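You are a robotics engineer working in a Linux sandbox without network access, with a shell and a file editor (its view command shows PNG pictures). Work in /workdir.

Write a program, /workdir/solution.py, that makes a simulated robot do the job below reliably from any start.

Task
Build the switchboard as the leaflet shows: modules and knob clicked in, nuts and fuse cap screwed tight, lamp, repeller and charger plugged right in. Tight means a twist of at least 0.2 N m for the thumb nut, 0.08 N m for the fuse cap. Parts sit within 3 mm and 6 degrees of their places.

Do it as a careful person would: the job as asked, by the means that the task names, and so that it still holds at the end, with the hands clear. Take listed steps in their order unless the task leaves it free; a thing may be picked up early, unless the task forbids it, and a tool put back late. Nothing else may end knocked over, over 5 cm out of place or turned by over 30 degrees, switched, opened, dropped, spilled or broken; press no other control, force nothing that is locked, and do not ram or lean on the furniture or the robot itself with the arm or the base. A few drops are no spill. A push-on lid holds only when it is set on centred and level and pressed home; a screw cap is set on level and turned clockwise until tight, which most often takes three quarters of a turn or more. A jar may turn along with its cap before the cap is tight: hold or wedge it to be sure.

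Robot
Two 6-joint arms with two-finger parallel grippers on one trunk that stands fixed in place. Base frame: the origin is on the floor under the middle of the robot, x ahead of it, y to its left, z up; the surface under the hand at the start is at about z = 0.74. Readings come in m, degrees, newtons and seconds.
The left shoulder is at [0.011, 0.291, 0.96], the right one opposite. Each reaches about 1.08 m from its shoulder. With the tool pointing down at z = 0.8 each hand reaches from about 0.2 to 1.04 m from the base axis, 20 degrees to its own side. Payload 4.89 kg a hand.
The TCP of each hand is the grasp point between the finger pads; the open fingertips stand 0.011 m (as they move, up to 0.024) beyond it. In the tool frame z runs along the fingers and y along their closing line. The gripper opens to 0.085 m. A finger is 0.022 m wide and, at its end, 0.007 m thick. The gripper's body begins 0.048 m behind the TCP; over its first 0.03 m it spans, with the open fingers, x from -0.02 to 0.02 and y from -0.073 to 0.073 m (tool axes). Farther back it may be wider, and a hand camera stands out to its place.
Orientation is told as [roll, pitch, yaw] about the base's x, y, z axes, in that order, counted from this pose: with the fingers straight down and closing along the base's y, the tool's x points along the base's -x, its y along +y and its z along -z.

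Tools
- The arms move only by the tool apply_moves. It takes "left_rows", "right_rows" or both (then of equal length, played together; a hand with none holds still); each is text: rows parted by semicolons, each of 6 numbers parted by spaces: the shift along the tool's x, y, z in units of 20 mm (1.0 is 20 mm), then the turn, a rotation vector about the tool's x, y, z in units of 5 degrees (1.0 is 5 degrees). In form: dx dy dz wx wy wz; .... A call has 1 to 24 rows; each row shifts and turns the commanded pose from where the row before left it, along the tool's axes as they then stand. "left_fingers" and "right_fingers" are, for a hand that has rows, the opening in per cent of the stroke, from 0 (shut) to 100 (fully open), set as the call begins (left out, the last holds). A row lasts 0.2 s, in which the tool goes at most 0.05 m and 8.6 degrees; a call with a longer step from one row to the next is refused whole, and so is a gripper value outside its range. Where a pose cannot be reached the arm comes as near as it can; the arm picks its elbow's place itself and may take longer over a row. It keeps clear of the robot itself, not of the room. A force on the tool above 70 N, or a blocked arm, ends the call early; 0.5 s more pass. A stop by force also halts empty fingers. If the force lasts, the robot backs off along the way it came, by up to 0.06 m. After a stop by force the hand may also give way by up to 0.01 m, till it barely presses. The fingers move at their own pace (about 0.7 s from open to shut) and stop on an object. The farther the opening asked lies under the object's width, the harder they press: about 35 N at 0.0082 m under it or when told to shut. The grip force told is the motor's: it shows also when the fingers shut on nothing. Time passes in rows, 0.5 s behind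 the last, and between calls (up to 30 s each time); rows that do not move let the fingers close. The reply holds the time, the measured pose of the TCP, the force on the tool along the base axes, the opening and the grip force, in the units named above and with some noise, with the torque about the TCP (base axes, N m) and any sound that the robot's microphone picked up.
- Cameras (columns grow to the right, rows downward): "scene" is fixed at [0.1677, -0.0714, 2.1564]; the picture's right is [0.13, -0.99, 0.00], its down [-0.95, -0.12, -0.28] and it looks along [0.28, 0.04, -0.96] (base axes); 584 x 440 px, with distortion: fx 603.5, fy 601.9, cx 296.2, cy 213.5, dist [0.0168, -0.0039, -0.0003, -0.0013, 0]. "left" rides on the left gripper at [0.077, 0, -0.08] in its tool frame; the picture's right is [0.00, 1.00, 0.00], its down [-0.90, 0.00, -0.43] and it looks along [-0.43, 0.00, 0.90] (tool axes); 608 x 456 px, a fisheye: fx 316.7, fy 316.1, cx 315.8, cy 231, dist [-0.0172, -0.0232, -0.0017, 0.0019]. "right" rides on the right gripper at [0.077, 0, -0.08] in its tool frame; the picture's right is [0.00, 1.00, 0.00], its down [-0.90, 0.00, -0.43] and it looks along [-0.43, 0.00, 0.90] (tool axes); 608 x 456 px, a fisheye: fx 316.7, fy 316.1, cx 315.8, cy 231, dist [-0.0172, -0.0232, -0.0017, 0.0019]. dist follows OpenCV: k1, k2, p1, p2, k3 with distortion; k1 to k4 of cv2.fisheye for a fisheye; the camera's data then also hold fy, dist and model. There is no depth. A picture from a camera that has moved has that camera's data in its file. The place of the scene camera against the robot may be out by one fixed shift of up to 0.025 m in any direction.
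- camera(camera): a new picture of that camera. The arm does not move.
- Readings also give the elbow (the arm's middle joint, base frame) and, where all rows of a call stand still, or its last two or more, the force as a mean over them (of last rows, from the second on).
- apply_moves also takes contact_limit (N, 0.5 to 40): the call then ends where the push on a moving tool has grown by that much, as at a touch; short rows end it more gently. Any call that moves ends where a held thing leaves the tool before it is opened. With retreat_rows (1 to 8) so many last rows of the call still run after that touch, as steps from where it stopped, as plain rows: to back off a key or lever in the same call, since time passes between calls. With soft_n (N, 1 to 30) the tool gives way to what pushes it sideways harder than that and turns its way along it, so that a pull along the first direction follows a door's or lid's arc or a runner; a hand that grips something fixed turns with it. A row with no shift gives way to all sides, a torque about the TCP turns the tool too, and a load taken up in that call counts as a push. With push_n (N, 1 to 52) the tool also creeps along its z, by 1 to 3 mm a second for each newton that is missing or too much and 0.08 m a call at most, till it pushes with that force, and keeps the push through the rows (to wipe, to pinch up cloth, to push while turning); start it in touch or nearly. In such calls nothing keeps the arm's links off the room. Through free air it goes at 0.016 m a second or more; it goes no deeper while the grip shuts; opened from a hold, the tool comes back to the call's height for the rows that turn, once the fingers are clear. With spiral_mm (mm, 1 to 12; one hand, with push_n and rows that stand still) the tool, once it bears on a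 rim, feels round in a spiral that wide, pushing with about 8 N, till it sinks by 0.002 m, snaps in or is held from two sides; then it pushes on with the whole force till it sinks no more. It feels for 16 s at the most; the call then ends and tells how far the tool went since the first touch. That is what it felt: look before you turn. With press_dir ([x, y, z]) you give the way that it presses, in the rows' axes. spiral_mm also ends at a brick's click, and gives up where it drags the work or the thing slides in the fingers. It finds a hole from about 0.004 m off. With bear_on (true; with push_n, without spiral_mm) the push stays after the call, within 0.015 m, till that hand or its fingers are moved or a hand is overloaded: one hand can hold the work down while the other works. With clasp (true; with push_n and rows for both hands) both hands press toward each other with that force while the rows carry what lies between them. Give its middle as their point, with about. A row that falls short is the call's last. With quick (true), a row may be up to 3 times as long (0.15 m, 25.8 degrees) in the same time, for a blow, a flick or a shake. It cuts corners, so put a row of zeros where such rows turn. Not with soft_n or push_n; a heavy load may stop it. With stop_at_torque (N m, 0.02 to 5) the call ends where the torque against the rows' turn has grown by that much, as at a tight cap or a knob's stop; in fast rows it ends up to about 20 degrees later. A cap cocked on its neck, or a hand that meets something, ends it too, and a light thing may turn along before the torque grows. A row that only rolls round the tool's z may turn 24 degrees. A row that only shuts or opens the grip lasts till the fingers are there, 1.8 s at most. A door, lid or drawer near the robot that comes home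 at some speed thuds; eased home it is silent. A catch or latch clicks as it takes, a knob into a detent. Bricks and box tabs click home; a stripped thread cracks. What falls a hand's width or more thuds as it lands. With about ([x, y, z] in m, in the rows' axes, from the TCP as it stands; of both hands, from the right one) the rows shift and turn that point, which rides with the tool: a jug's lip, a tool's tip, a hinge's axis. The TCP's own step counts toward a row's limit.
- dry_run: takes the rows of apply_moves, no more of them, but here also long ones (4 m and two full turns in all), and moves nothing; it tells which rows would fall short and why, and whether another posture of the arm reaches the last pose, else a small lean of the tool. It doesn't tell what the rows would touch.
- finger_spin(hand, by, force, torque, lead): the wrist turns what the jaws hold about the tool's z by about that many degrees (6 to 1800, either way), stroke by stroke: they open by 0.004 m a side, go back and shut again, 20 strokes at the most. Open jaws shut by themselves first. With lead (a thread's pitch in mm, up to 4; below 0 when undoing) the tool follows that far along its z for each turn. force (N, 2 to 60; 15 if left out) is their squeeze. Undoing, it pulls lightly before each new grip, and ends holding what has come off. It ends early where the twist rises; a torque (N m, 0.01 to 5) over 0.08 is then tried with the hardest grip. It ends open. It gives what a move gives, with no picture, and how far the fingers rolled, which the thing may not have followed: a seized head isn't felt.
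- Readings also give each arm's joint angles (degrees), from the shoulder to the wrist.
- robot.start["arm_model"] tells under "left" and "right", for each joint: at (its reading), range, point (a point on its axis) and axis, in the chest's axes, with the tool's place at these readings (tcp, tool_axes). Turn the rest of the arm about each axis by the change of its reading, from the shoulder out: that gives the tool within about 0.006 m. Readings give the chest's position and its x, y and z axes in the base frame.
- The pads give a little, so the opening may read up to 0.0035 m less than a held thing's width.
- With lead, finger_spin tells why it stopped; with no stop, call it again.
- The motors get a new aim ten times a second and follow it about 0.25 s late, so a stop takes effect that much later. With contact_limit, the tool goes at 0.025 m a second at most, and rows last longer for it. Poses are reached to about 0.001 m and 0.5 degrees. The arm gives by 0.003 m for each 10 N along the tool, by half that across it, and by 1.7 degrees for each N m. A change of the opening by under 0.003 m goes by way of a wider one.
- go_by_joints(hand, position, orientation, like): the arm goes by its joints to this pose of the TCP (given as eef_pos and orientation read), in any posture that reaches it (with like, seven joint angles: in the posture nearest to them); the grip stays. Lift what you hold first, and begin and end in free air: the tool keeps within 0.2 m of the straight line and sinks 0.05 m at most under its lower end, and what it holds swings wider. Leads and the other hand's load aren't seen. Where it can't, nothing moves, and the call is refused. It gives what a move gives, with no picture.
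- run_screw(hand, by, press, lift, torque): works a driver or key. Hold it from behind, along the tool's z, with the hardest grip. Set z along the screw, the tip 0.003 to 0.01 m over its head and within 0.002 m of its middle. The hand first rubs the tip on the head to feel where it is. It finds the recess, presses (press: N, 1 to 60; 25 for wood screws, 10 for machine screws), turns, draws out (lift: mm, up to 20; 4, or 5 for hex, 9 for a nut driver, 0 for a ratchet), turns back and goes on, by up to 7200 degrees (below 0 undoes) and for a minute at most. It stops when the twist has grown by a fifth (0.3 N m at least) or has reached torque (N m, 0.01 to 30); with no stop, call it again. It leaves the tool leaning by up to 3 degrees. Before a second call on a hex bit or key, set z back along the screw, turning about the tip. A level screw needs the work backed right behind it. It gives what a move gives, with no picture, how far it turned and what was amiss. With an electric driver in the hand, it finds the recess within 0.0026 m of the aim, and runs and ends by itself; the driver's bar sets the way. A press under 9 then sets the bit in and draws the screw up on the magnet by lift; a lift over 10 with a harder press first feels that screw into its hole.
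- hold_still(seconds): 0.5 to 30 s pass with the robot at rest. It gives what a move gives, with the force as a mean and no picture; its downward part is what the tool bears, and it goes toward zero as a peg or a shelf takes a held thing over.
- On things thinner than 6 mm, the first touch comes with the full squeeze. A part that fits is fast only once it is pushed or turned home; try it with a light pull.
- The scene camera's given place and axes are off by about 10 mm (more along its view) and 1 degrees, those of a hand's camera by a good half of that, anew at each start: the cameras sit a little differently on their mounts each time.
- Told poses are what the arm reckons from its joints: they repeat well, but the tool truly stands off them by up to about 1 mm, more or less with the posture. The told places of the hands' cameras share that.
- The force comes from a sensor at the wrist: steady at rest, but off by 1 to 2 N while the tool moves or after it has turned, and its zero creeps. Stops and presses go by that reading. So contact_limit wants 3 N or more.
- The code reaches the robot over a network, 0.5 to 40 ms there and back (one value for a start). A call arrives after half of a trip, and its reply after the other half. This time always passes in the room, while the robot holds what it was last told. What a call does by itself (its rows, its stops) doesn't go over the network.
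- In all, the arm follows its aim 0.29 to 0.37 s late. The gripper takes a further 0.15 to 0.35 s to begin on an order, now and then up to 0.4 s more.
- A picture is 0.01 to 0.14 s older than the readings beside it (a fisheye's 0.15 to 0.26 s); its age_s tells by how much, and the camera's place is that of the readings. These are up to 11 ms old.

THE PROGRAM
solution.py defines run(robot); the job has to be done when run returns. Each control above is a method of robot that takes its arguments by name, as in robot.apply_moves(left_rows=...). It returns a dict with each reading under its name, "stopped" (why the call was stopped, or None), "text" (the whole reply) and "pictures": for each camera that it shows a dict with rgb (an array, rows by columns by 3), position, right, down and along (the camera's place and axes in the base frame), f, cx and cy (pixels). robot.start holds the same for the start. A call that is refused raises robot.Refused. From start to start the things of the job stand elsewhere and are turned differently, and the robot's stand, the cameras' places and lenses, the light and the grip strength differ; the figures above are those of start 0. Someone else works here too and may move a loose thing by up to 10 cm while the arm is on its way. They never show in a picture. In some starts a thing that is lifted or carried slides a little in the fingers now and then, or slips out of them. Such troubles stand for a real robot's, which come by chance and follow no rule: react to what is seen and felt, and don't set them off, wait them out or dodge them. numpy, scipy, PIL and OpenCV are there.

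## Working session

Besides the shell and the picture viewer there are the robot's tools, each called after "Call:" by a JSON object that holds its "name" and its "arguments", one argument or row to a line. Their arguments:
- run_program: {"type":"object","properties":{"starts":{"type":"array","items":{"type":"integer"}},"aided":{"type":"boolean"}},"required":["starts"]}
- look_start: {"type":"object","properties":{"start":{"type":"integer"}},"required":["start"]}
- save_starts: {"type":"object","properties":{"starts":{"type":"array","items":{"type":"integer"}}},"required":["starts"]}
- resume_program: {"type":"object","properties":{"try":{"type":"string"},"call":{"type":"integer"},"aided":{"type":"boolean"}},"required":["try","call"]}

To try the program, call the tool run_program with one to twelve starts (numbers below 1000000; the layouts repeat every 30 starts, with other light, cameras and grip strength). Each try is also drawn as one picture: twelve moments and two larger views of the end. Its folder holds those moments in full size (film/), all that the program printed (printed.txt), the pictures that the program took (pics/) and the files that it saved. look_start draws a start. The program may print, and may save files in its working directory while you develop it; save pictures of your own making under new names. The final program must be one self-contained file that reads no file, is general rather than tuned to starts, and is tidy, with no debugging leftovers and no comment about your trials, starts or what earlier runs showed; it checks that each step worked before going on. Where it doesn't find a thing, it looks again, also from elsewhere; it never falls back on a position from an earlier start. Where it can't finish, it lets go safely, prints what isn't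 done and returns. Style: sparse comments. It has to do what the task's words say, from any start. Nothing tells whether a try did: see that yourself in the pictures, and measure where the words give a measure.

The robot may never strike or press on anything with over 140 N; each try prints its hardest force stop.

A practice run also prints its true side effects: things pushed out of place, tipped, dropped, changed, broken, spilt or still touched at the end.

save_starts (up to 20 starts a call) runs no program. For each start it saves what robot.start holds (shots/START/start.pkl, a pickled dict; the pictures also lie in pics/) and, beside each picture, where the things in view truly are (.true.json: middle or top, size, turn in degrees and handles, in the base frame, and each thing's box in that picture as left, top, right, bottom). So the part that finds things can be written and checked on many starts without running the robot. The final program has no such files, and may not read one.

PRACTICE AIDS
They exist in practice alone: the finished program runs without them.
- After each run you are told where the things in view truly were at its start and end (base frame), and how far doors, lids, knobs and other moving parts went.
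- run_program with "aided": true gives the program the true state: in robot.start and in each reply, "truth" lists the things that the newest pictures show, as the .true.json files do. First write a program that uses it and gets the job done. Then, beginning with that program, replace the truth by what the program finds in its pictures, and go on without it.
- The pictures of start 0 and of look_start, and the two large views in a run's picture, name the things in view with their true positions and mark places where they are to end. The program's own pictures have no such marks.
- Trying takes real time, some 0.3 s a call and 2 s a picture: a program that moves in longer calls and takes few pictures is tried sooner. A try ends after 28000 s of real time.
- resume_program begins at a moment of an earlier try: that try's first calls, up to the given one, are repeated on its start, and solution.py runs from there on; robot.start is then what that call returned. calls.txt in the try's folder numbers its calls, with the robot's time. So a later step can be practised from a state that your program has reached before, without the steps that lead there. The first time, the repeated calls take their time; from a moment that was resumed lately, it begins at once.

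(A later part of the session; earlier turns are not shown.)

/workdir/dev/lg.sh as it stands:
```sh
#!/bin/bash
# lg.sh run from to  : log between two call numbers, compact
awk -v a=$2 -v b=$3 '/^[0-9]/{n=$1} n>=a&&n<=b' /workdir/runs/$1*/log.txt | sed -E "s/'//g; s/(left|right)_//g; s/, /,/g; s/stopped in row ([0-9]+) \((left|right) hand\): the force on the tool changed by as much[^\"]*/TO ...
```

```bash
cd /workdir && cat src/e_plan.py src/d_arm.py
```

```text
# ---------------------------------------------------------------- room to move

@functools.cache
def hand_balls(width, slack):
    """Balls (x, y, z, radius) that fill the hand as it opens from width by slack a side, with some to spare."""
    balls = []
    for opening in {width, min(width + 2 * slack, STROKE), min(width + 3.4 * slack, STROKE)}:
        for i, solid in enumerate(gripper(opening).solids[:None if opening == width else 10]):
            pitch, radius = (3.5, 0.4) if i in (0, 1, 2, 6) else (7, 2.5) if i < 11 else (11, 5)
            points = np.r_[Shape([solid]).skin(pitch * MM)[0], solid.corners]
            points[:, 0] *= 1 + 0.5 * slack * MM / np.abs(points[:, 0]).max()
            balls.append(np.c_[points, np.full(len(points), radius * MM)])
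    return np.concatenate(balls)


def moved(T, balls):
    return np.c_[apply(T, balls[:, :3]), balls[:, 3]]


def lean_cost(T):
    return (np.degrees(np.arccos(np.clip(-T[..., 2, 2], -1, 1))) / 55) ** 2 + (T[..., 2, 1] / 0.4) ** 2


def roll_cost(posture):
    return (posture[0] / 250) ** 2


LYING = [turn(axis, side * 90) for axis in (EY, EX) for side in SIDES]
Plan = collections.namedtuple('Plan', 'cost grasp slack place leaving_slack')


class Grasp:
    """A tool pose in a thing's own frame, with the fingertips depth mm beyond the origin of T."""

    def __init__(self, T, depth, width, cost):
        self.width, self.cost = width, cost
        self.pose = T @ shift(z=(depth - finger_tip(width)) * MM)


@functools.cache
def grasps(kind, to_fit):
    """The ways to take a thing; to_fit leaves those that also do for fitting it."""
    if kind is GRID:
        return [Grasp(tool_at((x * MM, y * MM, 0), yaw + half), 1, width, cost) for half in (0, 180)
                for x, y, yaw, width, cost in ((0, 27, 90, 50, 0.0), (39, 0, 0, 27, 0.3), (48, 0, 0, 27, 0.4))]
    if kind is COVER:
        return [Grasp(tool_at(12.5 * MM * EZ, yaw), 0, 8, 0) for yaw in (0, 180)]
    size_x, size_y, z0, z1, tips = kind.block
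    found = [Grasp(tool_at(tips * MM * EZ, yaw), 0, size_x if yaw % 180 else size_y, 0)
             for yaw in range(0, 360, 90 if kind.period else 15)]
    if to_fit and kind in (NUT, CAP):
        return found
    most = 180 if not to_fit else 60 if kind in (FUSE, *PLUGS) else 20
    middle = shift(z=(z0 + z1) / 2 * MM)
    for yaw in range(0, 360, 90 if kind.period else 30):
        length, width = (size_y, size_x) if yaw % 180 else (size_x, size_y)
        found += pinches(middle @ turn(EZ, yaw), length * bool(kind.period), width, z1 - z0,
                         most if kind.period or yaw % 180 == 0 else 20, to_fit)
    if not to_fit and kind in (NUT, KNOB, CAP):
        for yaw in range(0, 360, 30):
            found += pinches(middle @ turn(EX, 180) @ turn(EZ, yaw), 0, size_x, z1 - z0, 20, False)
    if not to_fit and kind in (KNOB, CAP, *PLUGS):
        length = round(np.ptp(kind.shape.corners[:, 2]) / MM)
        for side in SIDES:
            found += pinches(shift(*kind.shape.centre) @ turn(EX, 90 * side), 6, length, 6, 180, False, 0.8)
    return found


def pinches(middle, length, width, height, most, to_fit, cost=0.0):
    """Leaning grasps on two faces of this length and height. Those that sway only do for shifting a thing."""
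    face = plane(np.linspace(-length, length, 9) / 2, np.linspace(-height, height, 9) / 2, 0).reshape(-1, 3)[:, [0, 2, 1]]
    offsets = (0, length / 4, -length / 4) if length > 30 and not to_fit else (0,)
    rises = (0, 8) if height > 20 else (0,)
    for lean, offset, rise in itertools.product(range(-most, min(most + 1, 180), 10), offsets, rises):
        on_pad = apply(inverse(tool_at((offset, 0, rise), 0, lean)), face)
        T = middle @ tool_at((offset * MM, 0, rise * MM), 0, lean)
        for depth in (10, 7, 4, 1.5, -1, -5)[:6 - to_fit]:
            share = np.mean((np.abs(on_pad[:, 0]) < 11) & (on_pad[:, 2] < depth))
            if share > 0.13:
                total = cost + 0.3 / share + (abs(offset) + rise) / 20
                yield Grasp(T, depth, width, total)
                for sway in (-14, -7, 7, 14) if not (to_fit or offset or rise) and 1 < depth < 10 else ():
                    yield Grasp(T @ turn(EX, sway), depth, width + 2, total + 0.3 + abs(sway) / 20)


@functools.lru_cache(1)
def joined(parts):
    return Kind('box', CREAM, [Solid(apply(np.frombuffer(seat).reshape(4, 4), s.corners) / MM, s.colour, pitch=4, faint=s.faint)
                               for kind, seat in parts for s in kind.shape.solids], 360)


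class Bench:
    """What is known to stand on the bench and round it. tried lists the grasps used in the present step."""

    def __init__(self):
        self.things, self.tried = [], []
        self.low, self.high = np.array([0.2, -0.7]), np.array([1.1, 0.6])

    def but(self, *things):
        return [t for t in self.things if t not in things]

    def the(self, kind):
        return next((t for t in self.things if t.kind is kind), None)

    def loose(self):
        return [t for t in self.things if t.seat is None and t.kind not in (TRAY, LEAFLET)]

    def missing(self):
        return collections.Counter(s.kind for s in STEPS) - collections.Counter(t.kind for t in self.things)

    def over_box(self, thing):
        return (np.abs(apply(inverse(self.the(BOX).pose), thing.centre)) < BOX.shape.corners.max(0))[:2].all()

    def assembly(self):
        """The box with all that is fitted, as one thing."""
        fitted = tuple((t.kind, t.seat.tobytes()) for t in self.things if t.seat is not None)
        return Thing(joined(fitted), self.the(BOX).pose)

    def move_box(self, T):
        for thing in self.things:
            if thing.seat is not None:
                thing.pose = T @ thing.seat

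    def clearance(self, balls, things, enough=0.03):
        """How far balls keep off the bench, the things, and the walls behind its far and right edges."""
        points, radii = balls[:, :3], balls[:, 3]
        least = min(enough, (np.minimum.reduce([points[:, 2] - BENCH_Z, points[:, 1] - self.low[1] + 0.015,
                                                self.high[0] + 0.015 - points[:, 0]]) - radii).min())
        low, high = points.min(0), points.max(0)
        for thing in things:
            if least > -2 * MM and norm(thing.centre.clip(low, high) - thing.centre) < thing.shape.radius + radii.max() + least:
                local = apply(inverse(thing.pose), points)
                near = (np.maximum(thing.shape.corners.min(0) - local, local - thing.shape.corners.max(0)).max(1)
                        < radii + least)
                if near.any():
                    least = min(least, (thing.shape.distance(local[near]) - radii[near]).min())
        return least

    def strain(self, arm, T, balls, things, margin=0.0):
        """How awkward a tool pose is, or None where the arm can't take it."""
        posture = arm.posture(T)
        if not posture or abs(posture[0]) > 162:
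            return None
        if any(self.clearance(b, things, margin + MM) <= margin for b in (posture[1], moved(T, balls))):
            return None
        return roll_cost(posture)

    def ways(self, arm, T, width, slacks, things, margin=0.0):
        """The strain and the widest slack with which the hand gets down to a pose."""
        best = None
        for i, slack in reversed(list(enumerate(slacks))):
            balls = hand_balls(width, slack)
            strain = self.strain(arm, T, balls, things, margin)
            if strain is None or any(self.strain(arm, up(T, z), balls, things, margin) is None for z in (15, 40)):
                break
            best = strain + 0.25 * i ** 2, slack
        return best

    def best_place(self, arm, grasp, places, things):
        """The cost, the place and the slack with which a grasped thing is best let go."""
        tools = [place @ grasp.pose for place in places]
        options = sorted((lean_cost(T) + roll_cost(posture), i) for i, T in enumerate(tools)
                         if T[2, 2] < 0 and (posture := arm.posture(T)))
        best = (np.inf, None, None)
        for cost, i in options:
            if cost + 0.01 < best[0] and (way := self.ways(arm, tools[i], grasp.width, (3, 1.6), things)):
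                best = min(best, (lean_cost(tools[i]) + way[0], places[i], way[1]), key=lambda b: b[0])
        return best

    def plans(self, arm, thing, starts, places, to_fit):
        """For each pose that a thing may start from, the best way to one of the places, or None."""
        others, choices = self.but(thing), grasps(thing.kind, to_fit)
        leaving = functools.cache(lambda grasp: self.best_place(arm, grasp, places, others))
        poses = np.array([g.pose for g in choices])
        own = np.array([g.cost + 0.25 * self.tried[:-1].count(g) for g in choices])
        least = own + lean_cost(np.array(places)[:, None] @ poses).min(0)
        for start in starts:
            best, costs = Plan(6.0, *[None] * 4), least + lean_cost(start @ poses)
            for i in np.argsort(costs):
                grasp, T = choices[i], start @ poses[i]
                if costs[i] + 0.05 < best.cost and (way := self.ways(arm, T, grasp.width, (6, 4, 2.5, 1.5), others)):
                    cost, place, slack = leaving(grasp)
                    cost += own[i] + lean_cost(T) + way[0]
                    if cost < best.cost:
                        best = Plan(cost, grasp, way[1], place, slack)
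            yield best if best.grasp else None

    def plan(self, arm, thing, places, to_fit):
        return next(self.plans(arm, thing, [thing.pose], places, to_fit)) if places else None

    def stops(self, arm, thing, rests):
        """Poses in which a thing can be set down on the freest flat spot before an arm."""
        others = self.but(thing)
        handy = np.array([arm.base[0] + 0.55, 0.8 * arm.base[1], BENCH_Z])
        spots = on_ground(others, handy + plane(*[np.arange(-0.22, 0.23, 0.01)] * 2, 0).reshape(-1, 3))
        room = np.minimum(np.abs(beyond_tray(others, spots)) * 2, (spots[:, 1] - self.low[1]) / 2.5)
        for other in others:
            local = apply(inverse(other.pose), spots + 0.01 * EZ)
            for solid in other.shape.solids[other.kind is TRAY:]:
                room = np.minimum(room, solid.distance(local) * (0.6 if other.kind in (BOX, LEAFLET) else 1))
        spot = spots[(room.clip(0, 0.08) - 0.08 * norm(spots - handy)).argmax()]
        poses = [turn(EZ, yaw) @ rest @ shift(*-thing.shape.centre) for rest in rests for yaw in range(0, 360, 30)]
        return [shift(*spot - EZ * Thing(thing.kind, T).foot) @ T for T in poses]

    def detour(self, arm, thing, places):
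        """A way to set a thing down so that it is easier to bring to one of the places."""
        lying = self.stops(arm, thing, LYING if thing.kind.period else LYING[:2])
        if thing.kind in (FUSE, *PLUGS):
            costs = np.array([p.cost if p else np.inf for p in self.plans(arm, thing, lying, places, True)])
            good = [T for T, cost in zip(lying, costs) if cost < costs.min() + 0.6]
        else:
            good = self.stops(arm, thing, [np.eye(4)])
        return self.plan(arm, thing, good, False) or self.plan(arm, thing, lying, False)

    def aside(self, arm, thing):
        """A way to set a thing down where there is room, if need be any way up."""
        for rests in LYING if thing.kind in PLUGS else [np.eye(4)], [*LYING, turn(EX, 180)]:
            if plan := self.plan(arm, thing, self.stops(arm, thing, rests), False):
                return plan

    def refuge(self, arm):
        """A place and a slack for setting down what an arm holds, as it lies in the fingers."""
        thing, grasp = arm.held, Grasp(inverse(arm.hold), finger_tip(round(arm.width)), round(arm.width), 0)
        choices = [] if thing.kind.large else [LYING] if thing.kind in PLUGS else [[np.eye(4)], LYING]
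        for rests in choices:
            _, place, slack = self.best_place(arm, grasp, self.stops(arm, thing, rests), self.but(thing))
            if slack:
                return place, slack
        return arm.taken_from, 3

    def route(self, arm, goal, opening):
        """Up, across and down, as low as is clear."""
        balls = hand_balls(round(max(arm.width, opening)), 0)
        if arm.held:
            skin = apply(arm.hold, arm.held.kind.skin[::3])
            balls = np.r_[balls, np.c_[skin, np.full(len(skin), 2 * MM)]]
        things = self.but(arm.held)
        middle = tool_at((arm.base[0] + 0.5, arm.base[1] * 0.7, BENCH_Z))
        for stops, height in itertools.product(([], [middle]), BENCH_Z + np.arange(0.09, 0.3, 0.03)):
            high = [arm.drawn_in(shift(z=max(0, height - moved(T, balls)[:, 2].min())) @ T)
                    for T in (arm.aim, *stops, goal)]
            across = [arm.drawn_in(T) for a, b in zip(high, high[1:]) for T in arm.sweep(a, b, 0.03 if arm.held else 0.04)]
            if all((p := arm.posture(T)) and self.clearance(p[1], things) > 0
                   and self.clearance(moved(T, balls), things) > 0.01 for T in across):
                return arm.line(arm.aim, high[0], 0.025) + across + arm.line(high[-1], goal, 0.025)
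        raise Trouble('no clear way for the arm')


# ---------------------------------------------------------------- arms

DOWN = pose(np.diag([-1.0, 1.0, -1.0]))
LENS_AXIS = unit(np.array([-0.4304, 0, 0.9026]))
MOUNT = pose(np.array([EY, np.cross(LENS_AXIS, EY), LENS_AXIS]).T, (0.07697, 0, -0.0797))
STROKE = 85.3


def tool_at(point, yaw=0.0, lean=0.0):
    """A tool pose; lean tips the fingers toward the way that yaw faces."""
    return shift(*point) @ turn(EZ, yaw) @ turn(EY, -lean) @ DOWN


def camera_at(point, yaw, dip):
    """The tool pose that puts the camera at point, looking dip degrees below the horizon."""
    return tool_at(point, yaw, 64.5 - dip) @ shift(*-MOUNT[:3, 3])


def camera_on(target, distance, yaw, dip):
    return camera_at(target, yaw, dip) @ shift(*-distance * LENS_AXIS)


def split_lean(T):
    """The rotation vector that leans a downward tool to T, and the yaw that remains."""
    axis = np.cross(-EZ, T[:3, 2])
    lean = unit(axis) * np.radians(angle(-EZ, T[:3, 2]))
    return lean, heading(rotation(-lean) @ -T[:3, 0])


class Arm:
    def __init__(self, robot, name):
        self.robot, self.name = robot, name
        model = robot.start['arm_model'][name]
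        points = np.array(model['point']) + robot.start['chest position']
        side = np.array(model['axis'][1])
        flat = points - np.outer((points - points[0]) @ side, side)
        self.base = points[0]
        self.offsets = (points[[3, 4, 6]] - points[0]) @ side
        self.upper, self.fore = norm(flat[3] - flat[1]), norm(flat[4] - flat[3])
        self.wrist = abs((points[6] - points[5]) @ model['axis'][5])
        self.hand = abs((np.array(model['tcp']) - model['point'][5]) @ model['axis'][6])
        self.white = np.full(3, 120.0)
        self.held = self.hold = self.taken_from = self.lost = None
        self.clicks, self.clicked = 0, False
        self.read(robot.start)
        picture = robot.start['pictures'][name]
        axes = Rotation.from_matrix(np.array([picture['right'], picture['down'], picture['along']]).T)
        self.mount = inverse(self.tool) @ pose(axes.as_matrix(), picture['position'])
        self.aim = self.tool.copy()

    def read(self, reply):
        self.reply = reply
        angles = Rotation.from_euler('xyz', reply[self.name + '_orientation'], degrees=True)
        self.tool = pose(angles.as_matrix(), reply[self.name + '_eef_pos']) @ DOWN
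        self.width = reply[self.name + '_grip_width'] / MM
        self.roll = reply[self.name + '_joint angles'][6]
        for sound in re.findall('snap|click|pop', ' '.join(re.findall('heard:.*', reply['text']))):
            self.clicks += -1 if sound == 'pop' else 1
            self.clicked |= sound != 'pop'
        return reply

    def look(self):
        return View(self.robot.camera(camera=self.name)['pictures'][self.name], self)

    def posture(self, T):
        """The wrist's roll and balls (x, y, z, radius) round the arm's links, or None if out of reach."""
        z = T[:3, 2]
        wrist = T[:3, 3] - self.hand * z
        span = wrist - self.base
        if norm(span[:2]) < 0.25:
            return None
        a = np.arctan2(span[1], span[0]) - np.arcsin(self.offsets[2] / norm(span[:2]))
        ahead, side = np.array([np.cos(a), np.sin(a), 0]), np.array([-np.sin(a), np.cos(a), 0])
        axis = unit(np.cross(z, side))
        end = wrist - self.wrist * axis - self.offsets[2] * side
        reach = norm(end - self.base)
        if not 0.17 < reach < self.upper + self.fore - 0.006 or abs(z @ side) > 0.9:
            return None
        rise = np.arcsin((end - self.base)[2] / reach) + np.arccos(
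            (self.upper ** 2 + reach ** 2 - self.fore ** 2) / (2 * self.upper * reach))
        elbow = self.base + self.upper * (np.cos(rise) * ahead + np.sin(rise) * EZ)
        outward = -np.sign(self.offsets[2]) * side
        balls = [(*wrist - 0.02 * z, 0.056), (*wrist - (self.wrist + 0.02) * axis, 0.056),
                 (*end + 0.012 * outward, 0.056), ((*(elbow + end) / 2, 0.045)), (*elbow, 0.062)]
        return np.degrees(np.arctan2(np.cross(axis, T[:3, 0]) @ z, -axis @ T[:3, 0])), np.array(balls)

    def drawn_in(self, T):
        """A pose, shifted a little if it is just too far or too near for the arm."""
        inward = unit((self.base - T[:3, 3] + self.hand * T[:3, 2]) * (1, 1, 0))
        shifted = (shift(*mm * MM * inward) @ T for mm in sorted(range(-60, 61, 2), key=abs))
        return next(filter(self.posture, shifted), T)

    def send(self, path, opening=None, **options):
        """Plays a list of poses, one a row. Tells whether it got through without a stop."""
        if opening is not None:
            options[self.name + '_fingers'] = float(np.clip(100 * opening / STROKE, 0, 100))
        for first in range(0, len(path), 24):
            poses = [self.aim] + path[first:first + 24]
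            steps = [inverse(a) @ b for a, b in zip(poses, poses[1:])]
            rows = [np.r_[s[:3, 3] / 0.02, np.degrees(rotvec(s)) / 5] for s in steps]
            options[self.name + '_rows'] = ';'.join(' '.join(f'{v:.6f}' for v in row) for row in rows)
            stopped = self.read(self.robot.apply_moves(**options))['stopped'] or ''
            self.aim = poses[-1]
            if "row's line" in stopped:
                line = poses[-1][:3, 3] - poses[0][:3, 3]
                share = (self.tool - poses[0])[:3, 3] @ line / max(line @ line, 1e-9)
                self.aim = blend(poses[0], poses[-1], np.clip(share, 0, 1))
                if gap(self.aim, self.tool)[0] > 2 * MM or gap(self.aim, self.tool)[1] > 1:
                    self.aim = self.tool.copy()
            elif stopped or 'the measured one' in self.reply['text']:
                self.aim = self.tool.copy()
            if self.held and (self.width < 3 or 'left the tool' in stopped):
                self.held, self.lost = None, self.held
                raise Trouble(f'the {self.lost.kind.name} slipped out')
            if stopped:
                return False
        return True

    @staticmethod
    def line(start, goal, step=0.04):
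        distance, degrees = gap(start, goal)
        count = int(max(distance / step, degrees / 8)) + 1
        return [blend(start, goal, (i + 1) / count) for i in range(count)]

    def sweep(self, start, goal, step=0.04):
        """Like line, but the wrist turns the way that its range allows."""
        (lean_a, yaw_a), (lean_b, yaw_b) = split_lean(start), split_lean(goal)
        change = wrap(yaw_b - yaw_a)
        ends = self.posture(start), self.posture(goal)
        if ends[0] and ends[1]:
            change += 360 * round((ends[1][0] - ends[0][0] - change) / 360)
        degrees = abs(change) + np.degrees(norm(lean_b - lean_a))
        count = int(max(gap(start, goal)[0] / step, degrees / 8.4)) + 1
        return [pose(rotation(lean_a + s * (lean_b - lean_a)), start[:3, 3] + s * (goal - start)[:3, 3])
                @ turn(EZ, yaw_a + s * change) @ DOWN for s in np.arange(1, count + 1) / count]

    def move(self, goal, step=0.02, opening=None, **options):
        return self.send(self.line(self.aim, goal, step), opening, **options)

    def rest(self):
        """A yielding call, after which the commanded pose is the measured one."""
        self.send([self.aim], soft_n=30)
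        self.aim = self.tool.copy()

    def settle(self, goal):
        """Calls move the tool by whole mm and half degrees; this takes the nearest such step to goal."""
        self.rest()
        for _ in range(2):
            miss = inverse(self.tool) @ goal
            if np.abs(miss[:3, 3]).max() > 0.6 * MM or np.degrees(np.abs(rotvec(miss))).max() > 0.35:
                self.send(self.line(self.aim, goal, 0.004) + [goal], soft_n=30)
                self.aim = self.tool.copy()

    def fingers(self, opening):
        self.send([self.aim] * 3, opening)

    def lift(self, mm):
        self.aim = self.tool.copy()
        if not self.move(self.drawn_in(up(self.aim, mm)), 0.008):
            raise Trouble(self.reply['stopped'])
        self.aim = self.tool.copy()

    def press(self, force, turn_by=0, **options):
        """Pushes straight down."""
        path = self.line(self.aim, self.aim @ turn(EZ, turn_by))
        self.send(path + path[-1:] * 4, push_n=force, press_dir=(-self.aim[2, :3]).tolist(), **options)
        self.aim = self.tool.copy()
```

```bash
cd /workdir && cat src/f_look.py src/b_things.py
```

```text
# ---------------------------------------------------------------- looking round

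class Lookout:
    """Takes the hand cameras round and keeps the knowledge of the bench up to date."""

    def __init__(self, robot):
        self.robot, self.bench = robot, Bench()
        self.left, self.right = Arm(robot, 'left'), Arm(robot, 'right')
        self.doubts, self.struck_out, self.phantoms = [], [], []
        self.box_in_doubt, self.noted = False, None

    def go(self, arm, goal, opening=None):
        for _ in range(2):
            if not arm.send(self.bench.route(arm, goal, opening or 0) + [goal] * 2, opening):
                raise Trouble(arm.reply['stopped'])
            arm.aim = arm.tool.copy()
            if gap(arm.tool, goal)[0] < 6 * MM:
                return
        raise Trouble('the arm fell short')

    def look_from(self, arm, T):
        self.go(arm, T, STROKE)
        return arm.look()

    def park(self, arm):
        self.go(arm, tool_at((0.4, 0.5 if arm is self.left else -0.34, 1.05)))

    def viewpoint(self, arm, point, yaws, distance):
        balls = hand_balls(round(STROKE), 0)
        for extra, yaw, dip in itertools.product((0, 0.02, 0.05, 0.09), yaws, (60, 48, 75, 38)):
            T = camera_on(point, distance + extra, yaw, dip)
            if (moved(T, balls)[:, 2].min() > BENCH_Z + 0.085
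                    and self.bench.strain(arm, T, balls, self.bench.things, 0.012) is not None):
                return T, yaw
        raise Trouble('no place to look from')

    def viewpoints(self, arm, point, distance):
        ahead = heading(point - arm.base)
        first, yaw = self.viewpoint(arm, point, ahead + np.array([45, 0, 90, -30, -60]), distance)
        second, _ = self.viewpoint(arm, point, yaw + np.array([-90, -70, -120, 90, -45, 45]), distance)
        return first, second

    def look_at(self, arm, point, distance):
        return [self.look_from(arm, T) for T in self.viewpoints(arm, point, distance)]

    def scan(self, arm, stations):
        views = [self.look_from(arm, camera_at((x, y, BENCH_Z + height), 0, dip)) for x, y, height, dip in stations]
        find_fingers(views)
        arm.white = bench_colour(views)
        return views

    def calibrate(self, arm, views):
        """Finds how the camera sits on the hand, from the box seen from three sides."""
        case = self.bench.the(BOX)
        ahead = heading(case.centre - arm.base)
        for yaws in ((-90, -60, -30), (0, -15, 15), (90, 60, 30)):
            views = [self.look_from(arm, self.viewpoint(arm, case.centre, ahead + np.array(yaws), 0.23)[0])] + views
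        for reaches in ((12, 8, 5, 3), (3, 3)):
            case.pose, _ = fit(case.shape, on_bench(case.pose), views, (3, 3, 0.3, 0.1, 0.1, 2), reaches, mount=True)
            find_fingers(views)
            tell_from_twin(case, views, [])
        case.pose = on_bench(case.pose)

    def survey(self):
        bench, left, right = self.bench, self.left, self.right
        for step, height in ((0, 0.35), (0.08, 0.42), (-0.05, 0.3)):
            wide = self.scan(left, [(x + step, y - step, height, 78) for x, y in
                                    ((0.62, 0), (0.62, 0.32), (0.4, 0.32), (0.4, 0))])
            bench.things = [find_leaflet(wide, [])]
            bench.things += find([BOX], wide, bench.things, bench.low, bench.high)
            if bench.the(BOX):
                break
        else:
            raise Trouble('the box is not to be found')
        self.calibrate(left, wide)
        self.park(left)
        near = self.scan(right, [(x, y, 0.29, 76 if x < 0.7 else 68) for x, y in
                                 ((0.36, -0.4), (0.55, -0.4), (0.74, -0.4), (0.74, -0.2), (0.55, -0.2), (0.36, -0.2))])
        bench.low, bench.high = bench_ends(wide + near, bench.low, bench.high)
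        self.calibrate(right, near)
        self.park(right)
        for kinds, views in (([COVER, GRID], wide), ([TRAY], near), ([s.kind for s in STEPS if not s.kind.large], near)):
            bench.things += find(kinds, views, bench.things, bench.low, bench.high)

    def review(self, arm, point):
        """Looks round a point: strikes out what is gone from there and looks for what is missing."""
        bench, large = self.bench, arm is self.left
        views = self.look_at(arm, np.r_[point[:2], BENCH_Z], 0.36 if large else 0.29)
        for thing in bench.loose():
            seen = best_views(views, thing.centre, 2)
            if thing.kind.large == large and len(seen) == 2 and norm((thing.centre - point)[:2]) < 0.15:
                if judge(thing, seen, bench.but(thing))[1] < 0.15:
                    bench.things.remove(thing)
        low, high = np.maximum(bench.low, point[:2] - 0.2), np.minimum(bench.high, point[:2] + 0.2)
        for any_way in (False, True):
            wanted = [kind for kind in bench.missing().elements() if kind.large == large]
            bench.things += find(wanted, views, bench.things + self.phantoms, low, high, any_way)

    def note_box(self, arm):
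        """Keeps views of the box as it is now, so as to tell later what has come to lie on it."""
        case = self.bench.the(BOX)
        views = self.look_at(arm, case.centre, 0.36 if arm is self.left else 0.27)
        self.sight_box(views)
        self.noted = views, case.pose

    def search_box(self, arm, step):
        """Looks for a step's part on the box and close by it."""
        bench, case = self.bench, self.bench.the(BOX)
        unsure = [t for t in bench.loose() if t.kind is step.kind and bench.over_box(t)]
        bench.things = bench.but(*unsure)
        if bench.missing()[step.kind]:
            earlier, then = self.noted
            views = [self.look_from(arm, case.pose @ inverse(then) @ view.tool) for view in earlier]
            if not step.kind.large:
                self.sight_box(views)
            views = [Change(view, before, case.pose @ inverse(then)) for view, before in zip(views, earlier)]
            hints = [t.pose for t in unsure] + [up(case.pose @ seat_of(step), step.entry * s) for s in (0, 0.5, 1)]
            if thing := find_fallen(step.kind, views, bench.things, case.centre[:2] - 0.2, case.centre[:2] + 0.2, hints):
                bench.things.insert(0, thing)

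    def strike_out(self, thing):
        """Gives up a thing's place. What fails twice at one spot only looks like it from afar."""
        self.bench.things.remove(thing)
        self.doubts.append(thing.centre)
        again = any(norm(t.centre - thing.centre) < 0.01 for t in self.struck_out)
        (self.phantoms if again else self.struck_out).append(thing)

    def study(self, arm, thing):
        """Looks closely at a thing from two sides. Gives the views, or None if it isn't there."""
        others, spot = self.bench.but(thing), thing.centre
        try:
            stations = self.viewpoints(arm, spot, 0.24 if thing.kind.large else 0.19)
        except Trouble:
            return self.strike_out(thing)
        views = [self.look_from(arm, T) for T in stations]
        rivals = [refine(thing, views, others)]
        if thing.kind is not FUSE and not self.bench.over_box(thing):
            masks = {view: unexplained(view, others) for view in views}
            search = [thing.kind], views, masks, others, [on_ground(others, spot, thing.foot - BENCH_Z)]
            span = 0.06 if thing.kind.large else 0.015
            rivals += guesses(*search, span)
            if max(rivals, key=lambda t: t.merit).support < 0.55:
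                rivals += guesses(*search, span, True)
        best = max(filter(plausible, rivals), key=lambda t: t.merit, default=None)
        if not best:
            return self.strike_out(thing)
        thing.pose = best.pose
        if thing.kind in (KNOB, CAP) and 50 < thing.tilt < 130:
            for end in heading(thing.pose[:3, 2]) + np.array([0, 180]):
                with contextlib.suppress(Trouble):
                    views.append(self.look_from(arm, self.viewpoint(arm, thing.centre, (end, end - 35, end + 35), 0.19)[0]))
        tell_from_twin(thing, views, others)
        thing.square_up(self.bench.the(BOX))
        return views

    def locate(self, arm, kind):
        """A loose thing of a kind, and close views of it."""
        side = np.sign(arm.base[1])
        places = [self.bench.the(BOX).centre, *plane((0.6, 0.4, 0.8), side * np.array([0.25, 0.45, 0.05, -0.15]),
                                                     BENCH_Z).transpose(1, 0, 2).reshape(-1, 3)]
        for _ in range(30):
            thing = next((t for t in self.bench.loose() if t.kind is kind), None)
            if self.doubts or (places and not thing):
                with contextlib.suppress(Trouble):
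                    self.review(arm, (self.doubts or places).pop(0))
            elif thing and (views := self.study(arm, thing)):
                return thing, views
        self.phantoms.clear()
        raise Trouble(f'the {kind.name} is not to be found')

    def sight_box(self, views, held=None):
        """Takes up the slight shifts of the box."""
        whole = self.bench.assembly()
        T, support = fit(whole.shape, whole.pose, views, (3, 3, 1, 0.01, 0.01, 1), (12, 8, 5, 3), [held] * bool(held))
        self.box_in_doubt = support < 0.35
        if self.box_in_doubt:
            raise Trouble('the box is not where it was')
        self.bench.move_box(T)

    def find_box(self, arm):
        bench, whole = self.bench, self.bench.assembly()
        views = self.look_at(arm, whole.centre, 0.38)
        others = [t for t in bench.things if t.seat is None]
        for found in find([whole.kind], views, others, whole.centre[:2] - 0.2, whole.centre[:2] + 0.2):
            bench.move_box(on_bench(found.pose))
        self.sight_box(self.look_at(arm, bench.the(BOX).centre, 0.26))


# ---------------------------------------------------------------- the things of the job (mm)

BENCH_Z = 0.74
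STUD_X, STUD_TOP, RIM = 90, 74, 54
GRID_THICK, COVER_THICK, TRAY_THICK = 5, 6, 8
NECK, FACE = 22, 32.5
PIN_X, PIN_LENGTH = 9.5, 17
SIDES = (-1, 1)


def finger_tip(opening):
    """How far the fingertips stand beyond the TCP."""
    return np.sqrt(57.5 ** 2 - (opening / 2 - 5.7) ** 2) - 33.1


@functools.cache
def gripper(opening):
    g, tip = opening / 2, finger_tip(opening)

    def link(side, *joints):
        return Solid([(sx * half, side * (y + r * np.cos(a)), z + r * np.sin(a)) for half, y, z, r in joints
                      for sx in SIDES for a in np.arange(8) * np.pi / 4], DARK, pitch=8)

    solids = [Solid([(sx * x, s * (g + y), tip - z) for sx in SIDES for y in (0, 7)
                     for x, z in ((8, 0), (10.1, 0.9), (11, 3), (11, 37.5))], DARK, crease=80) for s in SIDES]
    for s in SIDES:
        solids += [box(15, 6.5, tip - 40, tip - 7, DARK, y=s * (g + 10.25)),
                   link(s, (14, g + 7.5, tip - 44.5, 6.5), (17, 0.75 * g + 9, 0.75 * tip - 53, 6), (20, 13, -77, 6)),
                   link(s, (8, g + 7.5, tip - 44.5, 6), (8, g + 25.5, tip - 51, 5)),
                   link(s, (14, g + 25.5, tip - 51, 5.5), (15, 57 + 0.15 * g, -62 - 0.62 * g, 6))]
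    solids += [link(1, (16, -18, -54, 6), (16, 18, -54, 6), (20, -37, -85, 6), (20, 37, -85, 6), (20, 0, -100, 6)),
               lathe([(38, -205), (38, -100)], DARK, sides=12, pitch=20),
               box(27, 36, -120, -83, DARK, x=-43.5, pitch=10),
               Solid([(x, s * 15, z) for x, z in ((62, -95), (88, -82), (100, -104), (37, -126), (37, -115))
                      for s in SIDES], DARK, pitch=10)]
    return Shape(solids)


def surface_box():
    solids = [soft_box(244, 176, 0, 18, 4, WOOD, pitch=4), box(208, 130, 18, 21, CREAM, pitch=4),
              box(90, 14, 18, 18.5, CREAM, y=-76, pitch=4), box(13, 15, 27, 40, DARK, x=-60, y=72.5, pitch=8)]
    for s in SIDES:
        solids += [box(208, 4, 21, RIM, CREAM, y=s * 63, pitch=4), box(4, 122, 21, RIM, CREAM, x=s * 102, pitch=4),
                   rod(18, 21, RIM, CREAM, x=s * STUD_X), rod(5.6, RIM, STUD_TOP, BRASS, x=s * STUD_X)]
        solids += [box(148, 4, 21, 30, ORANGE, y=s * y, pitch=6) for y in (24, 42)]
    return solids


def frame(z0, z1, inner, outer, length, colour, **style):
    solids = [box(2 * length, 2 * inner, z0, z1, colour, pitch=3, **style)]
    for s in SIDES:
        solids += [box(2 * length, 65 - outer, z0, z1, colour, y=s * (65 + outer) / 2, pitch=3, **style),
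                   box(104 - length, 130, z0, z1, colour, x=s * (104 + length) / 2, pitch=3, **style)]
    return solids


def stud_holes(z):
    return [rod(6.7, z, z + 0.05, ANY, x=s * STUD_X) for s in SIDES]


def module_grid():
    walls = [(x, s * 33) for x in (-24, 0, 24) for s in SIDES] + [(-48, -33)]
    solids = stud_holes(GRID_THICK)
    for z0, z1, colour in ((GRID_THICK - 0.1, GRID_THICK, GREY), (0, GRID_THICK - 0.1, ANY)):
        solids += frame(z0, z1, 13.45, 52.6, 71.1, colour, faint=colour == ANY)
        solids += [box(2, 39.2, z0, z1, colour, x, y, pitch=3, faint=colour == ANY) for x, y in walls]
    return solids


def cover_plate():
    return [*frame(0, COVER_THICK, 8.7, 57, 72.4, CREAM), *stud_holes(COVER_THICK),
            box(79, 7.6, COVER_THICK, 21.3, CREAM)]


def module(width, colour, *rest):
    return [box(width - 2, 38, 0, NECK, DARK), box(width, 46, NECK, FACE, colour), *rest]


def socket(colour):
    return module(47, colour, *(rod(9, FACE, FACE + 0.2, ANY, x=s * PIN_X) for s in SIDES))


def rocker():
    return [Solid([(sx * 8.75, s * y, z) for sx in SIDES for y, z in ((0, FACE), (0, 35.2), (17.9, 36.7), (17.9, FACE))],
                  WHITE) for s in SIDES]


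def plug(*body):
    return [*body, *(lathe([(1.8, 0), (1.8, 1.5 - PIN_LENGTH), (1, -PIN_LENGTH)], ANY, s * PIN_X, sides=12, crease=80)
                     for s in SIDES)]


def bulb():
    return lathe([(16.1 * np.cos(a), 32 + 23.5 * np.sin(a)) for a in np.radians(np.arange(-31, 90, 14.5))],
                 YELLOW, crease=90)


class Kind:
    """A sort of thing.

    period is the turn about its z after which it is the same (0 if round), and twin a turn after which it
    only looks much the same. block is where the fingers take it: its size in x and y, its foot and its top,
    and the height for the fingertips when it is fitted.
    """

    def __init__(self, name, colour, solids, period=180, block=None, twin=None, leans=(90,)):
        self.name, self.colour, self.shape = name, colour, Shape(solids)
        self.period, self.block, self.twin = period, block, twin
        self.large = self.shape.radius > 0.1
        self.cell = np.clip(self.shape.radius / 14, 1.5 * MM, 9 * MM)
        self.skin, self.skin_colours = self.shape.skin(0.65 * self.cell)
        lying = [(lean, 0) for lean in leans] + [(180, 0)] + [(90, 90)] * bool(period)
        self.rests = [self.turned(*rest) for rest in [(0, 0)] + lying * (not self.large)]

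    def turned(self, lean, side):
        """The poses, about its centre, in which it leans so far toward one of its sides."""
        turns = 360 if lean % 180 else max(self.period, 1)
        return np.array([turn(EZ, yaw) @ turn(EX, lean) @ turn(EZ, side) @ shift(*-self.shape.centre)
                         for yaw in range(0, turns, 5 if self.large else 15)])

    def tumbles(self):
        """Its rests, and the ways in which it may lean on something."""
        leans = (13, 27, 42) if self.large else (22, 45, 68, 112, 135, 158)
        return self.rests + [self.turned(lean, side) for lean in leans for side in range(0, 180, 45 if self.period else 180)
                             if self.large or side % 90 == 0 or lean % 45 == 0]

    def alike(self, T):
        return [T @ turn(EZ, yaw) for yaw in range(0, 360, self.period or 30)]


class Thing:
    """seat is its pose on the box once it is fitted."""

    def __init__(self, kind, T):
        self.kind, self.shape, self.pose = kind, kind.shape, T
        self.seat = np.eye(4) if kind is BOX else None

    @property
    def centre(self):
        return apply(self.pose, self.shape.centre)

    @property
    def foot(self):
        return apply(self.pose, self.shape.corners)[:, 2].min()

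    @property
    def tilt(self):
        return angle(self.pose[:3, 2], EZ)

    def square_up(self, beside):
        """Takes out a slight tilt. A round thing gets a level y axis; if it stands, that of the thing beside it."""
        R = self.pose[:3, :3]
        if self.kind is FUSE and R[2, 2] < -0.3:
            R = R * (-1, 1, -1)
        plumb = max(np.r_[R.T, -R.T], key=lambda axis: axis[2])
        if angle(plumb, EZ) < (0.7 if self.kind.large else 5 if self.kind.period else 11):
            R = rotation(np.cross(plumb, EZ)) @ R
        if not self.kind.period:
            y = unit(np.cross(R[:, 2], beside.pose[:3, 0] if abs(R[2, 2]) > 0.999 else EZ))
            R = np.array([np.cross(y, R[:, 2]), y, R[:, 2]]).T
        self.pose = pose(R, self.centre) @ shift(*-self.shape.centre)


def overturned(z):
    return about(z * MM * EZ, turn(EY, 180))


WIDE, NARROW = (47, 46, NECK, FACE, NECK + 2), (23, 46, NECK, FACE, NECK + 2)
BOX = Kind('box', CREAM, surface_box(), 360, twin=turn(EZ, 180))
GRID = Kind('grid', GREY, module_grid(), 360, twin=turn(EZ, 180))
COVER = Kind('cover', CREAM, cover_plate())
WHITE_SOCKET = Kind('white socket', WHITE, socket(WHITE), 180, WIDE)
RED_SOCKET = Kind('red socket', RED, socket(RED), 180, WIDE)
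BLACK_SOCKET = Kind('black socket', DARK, socket(DARK), 180, WIDE)
SWITCH = Kind('switch', WHITE, module(23, WHITE, *rocker()), 180, NARROW)
FUSE_MODULE = Kind('fuse module', WHITE, module(23, WHITE, rod(15.8, FACE, 44, DARK), rod(7.4, 44, 44.05, ANY)),
                   180, NARROW)
PILOT = Kind('pilot light', WHITE, module(23, WHITE, box(14, 26, FACE, 33.6, ORANGE)), 180, NARROW)
DIMMER = Kind('dimmer', WHITE, module(23, WHITE, rod(19.5, FACE, 33.7, BLUE), rod(5.8, 33.7, 46, ANY)), 180, NARROW)
NUT = Kind('thumb nut', BRASS, [rod(24.8, 4.5, 13.7, BRASS), rod(14, 0, 4.5, BRASS), rod(5.5, 13.7, 13.75, ANY),
                                rod(5.5, -0.05, 0, ANY)], 0, (25, 25, 4.5, 13.7, 7), overturned(9.1), (48, 90))
FUSE = Kind('fuse', ANY, [rod(6.3, 0, 25, ANY)], 0, (6.3, 6.3, 0, 25, 16))
KNOB = Kind('knob', BLUE, [rod(20.5, 0, 15.5, BLUE), rod(7, -0.05, 0, ANY)], 0, (20.5, 20.5, 0, 15.5, 4),
            overturned(7.75))
CAP = Kind('fuse cap', DARK, [lathe([(11.2, 0), (11.2, 23.7), (9.9, 25)], DARK, sides=32), rod(17, -0.05, 0, ANY)],
           0, (22.5, 22.5, 0, 24, 12), overturned(12.5))
LAMP = Kind('lamp', YELLOW, plug(soft_box(40, 34, 0, 20, 4, WHITE), bulb()), 180, (40, 34, 0, 20, 4))
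REPELLER = Kind('repeller', GREEN, plug(soft_box(42, 40, 0, 30, 6.5, GREEN), box(32, 20, 29, 31.6, SKY)),
                180, (42, 40, 0, 30, 6))
CHARGER = Kind('charger', DARK, plug(soft_box(38, 25, 0, 44, 4.5, DARK)), 180, (38, 25, 0, 44, 15), overturned(22))
TRAY = Kind('parts tray', WOOD, [
    box(320, 270, 0, 8, WOOD, pitch=5), box(16, 16, 8, 17, WOOD, -120, -115), box(8, 8, 17, 17.1, ANY, -120, -115),
    *(box(14, 33, 8, 24.5, WOOD, 123, y) for y in (-85, 0, 85)),
    *(box(6, 25, 24.5, 24.6, ANY, 123, y) for y in (-85, 0, 85))], 360)
LEAFLET = Kind('leaflet', WHITE, [Solid([(x, s * 210, z) for x, z in ((-75, 0), (-75, 6), (74, 264), (90, 0))
                                         for s in SIDES], WHITE, pitch=6)], 360)
PLUGS = CHARGER, REPELLER, LAMP
CLICKING = WHITE_SOCKET, RED_SOCKET, BLACK_SOCKET, SWITCH, FUSE_MODULE, PILOT, DIMMER, KNOB, *PLUGS

# The leaflet's steps: the part, its seat on the box, how far above that it first touches, and what it sits on.
Step = collections.namedtuple('Step', 'kind x y z entry host')
MODULE_Z = RIM + GRID_THICK - NECK
STEPS = [
    Step(GRID, 0, 0, RIM, STUD_TOP - RIM, BOX),
    *(Step(kind, x, y, MODULE_Z, NECK, GRID) for kind, x, y in (
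        (WHITE_SOCKET, -48, 33), (RED_SOCKET, 48, 33), (BLACK_SOCKET, 48, -33),
        (SWITCH, -12, 33), (SWITCH, 12, 33), (SWITCH, 12, -33),
        (FUSE_MODULE, -60, -33), (PILOT, -36, -33), (DIMMER, -12, -33))),
    Step(COVER, 0, 0, RIM + GRID_THICK, STUD_TOP - RIM - GRID_THICK, BOX),
    *(Step(NUT, s * STUD_X, 0, RIM + GRID_THICK + COVER_THICK, 9, BOX) for s in SIDES),
    Step(FUSE, -60, -33, MODULE_Z + 33, 11, FUSE_MODULE),
    Step(KNOB, -12, -33, MODULE_Z + 34, 12, DIMMER),
    Step(CAP, -60, -33, MODULE_Z + 37.5, 20, FUSE_MODULE),
    *(Step(kind, x, y, MODULE_Z + FACE, PIN_LENGTH, host) for kind, x, y, host in (
        (CHARGER, 48, -33, BLACK_SOCKET), (REPELLER, 48, 33, RED_SOCKET), (LAMP, -48, 33, WHITE_SOCKET))),
]


def seat_of(step):
    return shift(step.x * MM, step.y * MM, step.z * MM)


def on_bench(T):
    return shift(*T[:2, 3], BENCH_Z) @ turn(EZ, heading(T[:3, 0]))
```

```bash
cd /workdir && dev/lg.sh 033_start88 210 240 330
```

```text
210 t402 r {rows: 16} p[549.6 76.8 858.9] o[0.3,0.1,13.7] F[3.1,1.0,1.6] M[-0.09,0.35,0.09] w45.9 g29.4 
211 pic 65
# fit check_hold [65] 2.4 0.5 0.1 -0.0 -0.1 0.1 s0.47
# fit check_hold [65] 0.1 -0.1 -4.3 0.0 0.0 -0.0 s0.60
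# fit check_hold [65] -0.4 -0.1 4.8 -0.0 0.1 0.0 s0.60
# fit sight_box [65] -0.2 0.2 -0.1 0.1 0.0 0.0 s0.70
# fit take_aim [65] -0.2 -0.3 -0.0 -0.0 0.0 0.0 s0.76
212 t404 r {soft_n: 30,rows: 1} p[549.6 76.8 858.9] o[0.3,0.1,13.7] F[0.6,0.3,0.6] M[0.04,-0.03,0.01] w45.9 g29.6 
# at -1.4 0.3 30.8 0.0 -0.0 0.2
213 t405 r {soft_n: 30,rows: 3} p[551.6 76.2 854.7] o[0.3,0.1,13.7] F[0.2,0.0,-0.6] M[0.0,0.01,0.0] w45.9 g29.5 
# at 0.5 -0.7 26.6 0.0 -0.0 0.2
214 t406 r {soft_n: 30,rows: 2} p[550.3 77.2 854.8] o[0.3,0.1,13.2] F[0.5,-0.4,0.0] M[0.04,0.1,-0.01] w45.9 g29.6 
# at -0.6 0.5 26.7 0.0 -0.0 -0.3
215 t407 r {contact_limit: 4,rows: 11} p[550.8 77.2 848. ] o[0.3,0.1,13.2] F[0.0,0.2,-0.4] M[-0.01,-0.01,0.0] w45.9 g29.8 ["TOUCH5"]
# at -0.1 0.4 19.9 0.0 -0.0 -0.3
216 t418 r {push_n: 8,spiral_mm: 4,rows: 5} p[550.6 78.1 828.4] o[0.6,0.5,13.5] F[0.2,1.0,0.3] M[-0.06,-0.11,-0.01] w45.9 g29.7 [went: [-0.0001,0.0006,-0.0063],heard: snap,stopped in row 5 (right hand): it sank and bears again,or is held from two sides;RESET]
# at -0.3 1.5 0.3 0.3 0.4 0.0
# insert True clicked -0.3 1.5 0.3 0.3 0.4 0.0
217 t419 r {push_n: 24,rows: 5} p[550.8 78.4 826.8] o[0.3,0.5,13.6] F[-4.3,-3.4,23.4] M[-0.29,0.11,0.0] w45.9 g30.1 
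# at -0.1 1.4 -1.3 0.0 0.4 0.1
218 t421 r {fingers: 57.56,rows: 3} p[550.7 78.4 826.8] o[0.3,0.5,13.6] F[-0.2,-0.2,-0.2] M[0.04,-0.02,0.0] w48.7 g0.0 
219 t422 r {soft_n: 30,rows: 1} p[550.7 78.4 826.9] o[0.3,0.5,13.6] F[-0.1,-0.1,0.2] M[0.02,-0.01,-0.01] w48.7 g0.1 
220 t424 r {rows: 7} p[550.7 77.9 881.9] o[0.3,0.5,13.6] F[0.1,0.3,-0.2] M[-0.05,0.01,-0.02] w48.7 g0.1 
221 pic 66
# fit sight_box [66] -1.5 -0.1 -0.3 -0.0 -0.0 0.2 s0.72
# refine sits switch [66] -0.2 -0.7 -0.1 -2.2 0.6 -0.8 s0.80 l0.37
# STEP 6 switch
CHK s6 221
222 t428 r {fingers: 100.0,rows: 14} p[544.5 -10.1 937.1] o[-0.1,-4.7,88.5] F[-2.4,0.1,-0.4] M[-0.03,-0.4,-0.1] w84.8 g0.1 
223 pic 67
224 t432 r {fingers: 100.0,rows: 16} p[493.7 43.4 937.5] o[0.0,-4.3,-1.6] F[0.5,0.2,0.0] M[-0.02,0.07,0.01] w84.8 g0.2 
225 pic 68
# fit sight_box [67,68] 0.8 0.1 0.4 -0.1 -0.0 -0.1 s0.70
226 t437 r {fingers: 100.0,rows: 22} p[1021.7 -363.1 848.6] o[-0.2,-16.8,3.2] F[-0.1,0.4,0.8] M[-0.01,0.04,0.01] w84.8 g0.0 [stopped in row 21 (right hand): the force on the tool passed its limit at 70 N (the readings are from after the stop);RESET]
# EVENT TROUBLE stopped in row 21 (right hand): the force on the tool passed its limit at 70 N (the readings are from after th
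227 t438 r {fingers: 100.0,rows: 3} p[1021.6 -363.5 847.5] o[0.0,-16.3,3.2] F[0.4,0.3,0.1] M[-0.03,0.07,-0.01] w84.8 g0.1 
228 t439 r {soft_n: 30,rows: 1} p[1021.6 -363.4 847.5] o[0.0,-16.3,3.2] F[0.3,-0.2,0.1] M[0.03,0.04,0.0] w84.8 g0.1 
229 t441 r {rows: 7} p[1021.8 -363.1 903.1] o[0.0,-16.4,3.2] F[-0.4,-0.1,-0.3] M[0.0,-0.06,0.0] w84.8 g0.0 
# STEP 6 switch
230 t442 r {fingers: 100.0,rows: 6} p[1023.6 -366. 881.6] o[-0.1,-17.4,3.1] F[-4.7,0.3,-1.4] M[-0.05,-0.4,-0.09] w84.8 g0.0 [stopped in row 4 (right hand): the force on the tool passed its limit at 70 N (the readings are from after the stop);RESET]
# EVENT TROUBLE stopped in row 4 (right hand): the force on the tool passed its limit at 70 N (the readings are from after the
231 t444 r {fingers: 100.0,rows: 3} p[1023.5 -366. 881.7] o[-0.1,-17.3,3.1] F[-4.9,0.7,-2.3] M[-0.06,-0.44,-0.09] w84.8 g0.1 
232 t444 r {soft_n: 30,rows: 1} p[1023.5 -366.1 881.7] o[-0.1,-17.3,3.1] F[-4.5,0.3,-2.0] M[0.02,-0.38,-0.05] w84.8 g0.1 
233 t446 r {rows: 7} p[1024.4 -365.8 939.5] o[-0.2,-17.8,3.0] F[-9.4,-0.1,-1.5] M[0.07,-0.88,-0.12] w84.8 g0.0 
# STEP 6 switch
234 t448 r {fingers: 100.0,rows: 7} p[1027. -366. 929.9] o[-0.6,-19.4,2.8] F[-3.3,-0.1,-0.7] M[0.0,-0.34,-0.03] w84.8 g0.0 [stopped in row 4 (right hand): the force on the tool passed its limit at 70 N (the readings are from after the stop);RESET]
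# EVENT TROUBLE stopped in row 4 (right hand): the force on the tool passed its limit at 70 N (the readings are from after the
235 t449 r {fingers: 100.0,rows: 3} p[1026.7 -366. 929.9] o[-0.5,-19.2,2.8] F[-5.6,-0.2,-0.4] M[0.01,-0.51,-0.06] w84.8 g0.1 
236 t450 r {soft_n: 30,rows: 1} p[1026.7 -365.9 929.9] o[-0.5,-19.2,2.8] F[-6.4,0.0,-0.3] M[-0.04,-0.61,-0.09] w84.8 g0.1 
237 t452 r {rows: 7} p[1022.3 -366.7 985.2] o[-0.5,-18.5,2.9] F[0.2,-0.2,-0.4] M[0.04,0.0,-0.01] w84.8 g0.1 
# STEP 6 switch
238 t453 r {fingers: 100.0,rows: 8} p[1023.5 -368.2 903.3] o[0.2,-17.3,2.7] F[-11.5,1.2,2.3] M[-0.13,-1.14,-0.14] w84.8 g0.0 [stopped in row 5 (right hand): the force on the tool passed its limit at 70 N (the readings are from after the stop);RESET]
# EVENT TROUBLE stopped in row 5 (right hand): the force on the tool passed its limit at 70 N (the readings are from after the
239 t454 r {fingers: 100.0,rows: 3} p[1022.7 -368.5 903.3] o[0.1,-16.9,2.7] F[0.5,0.4,0.0] M[-0.04,0.08,-0.05] w84.8 g0.2 
240 t455 r {soft_n: 30,rows: 1} p[1022.7 -368.5 903.3] o[0.1,-16.9,2.7] F[0.1,0.1,-0.2] M[-0.02,0.0,-0.01] w84.8 g0.1 
```

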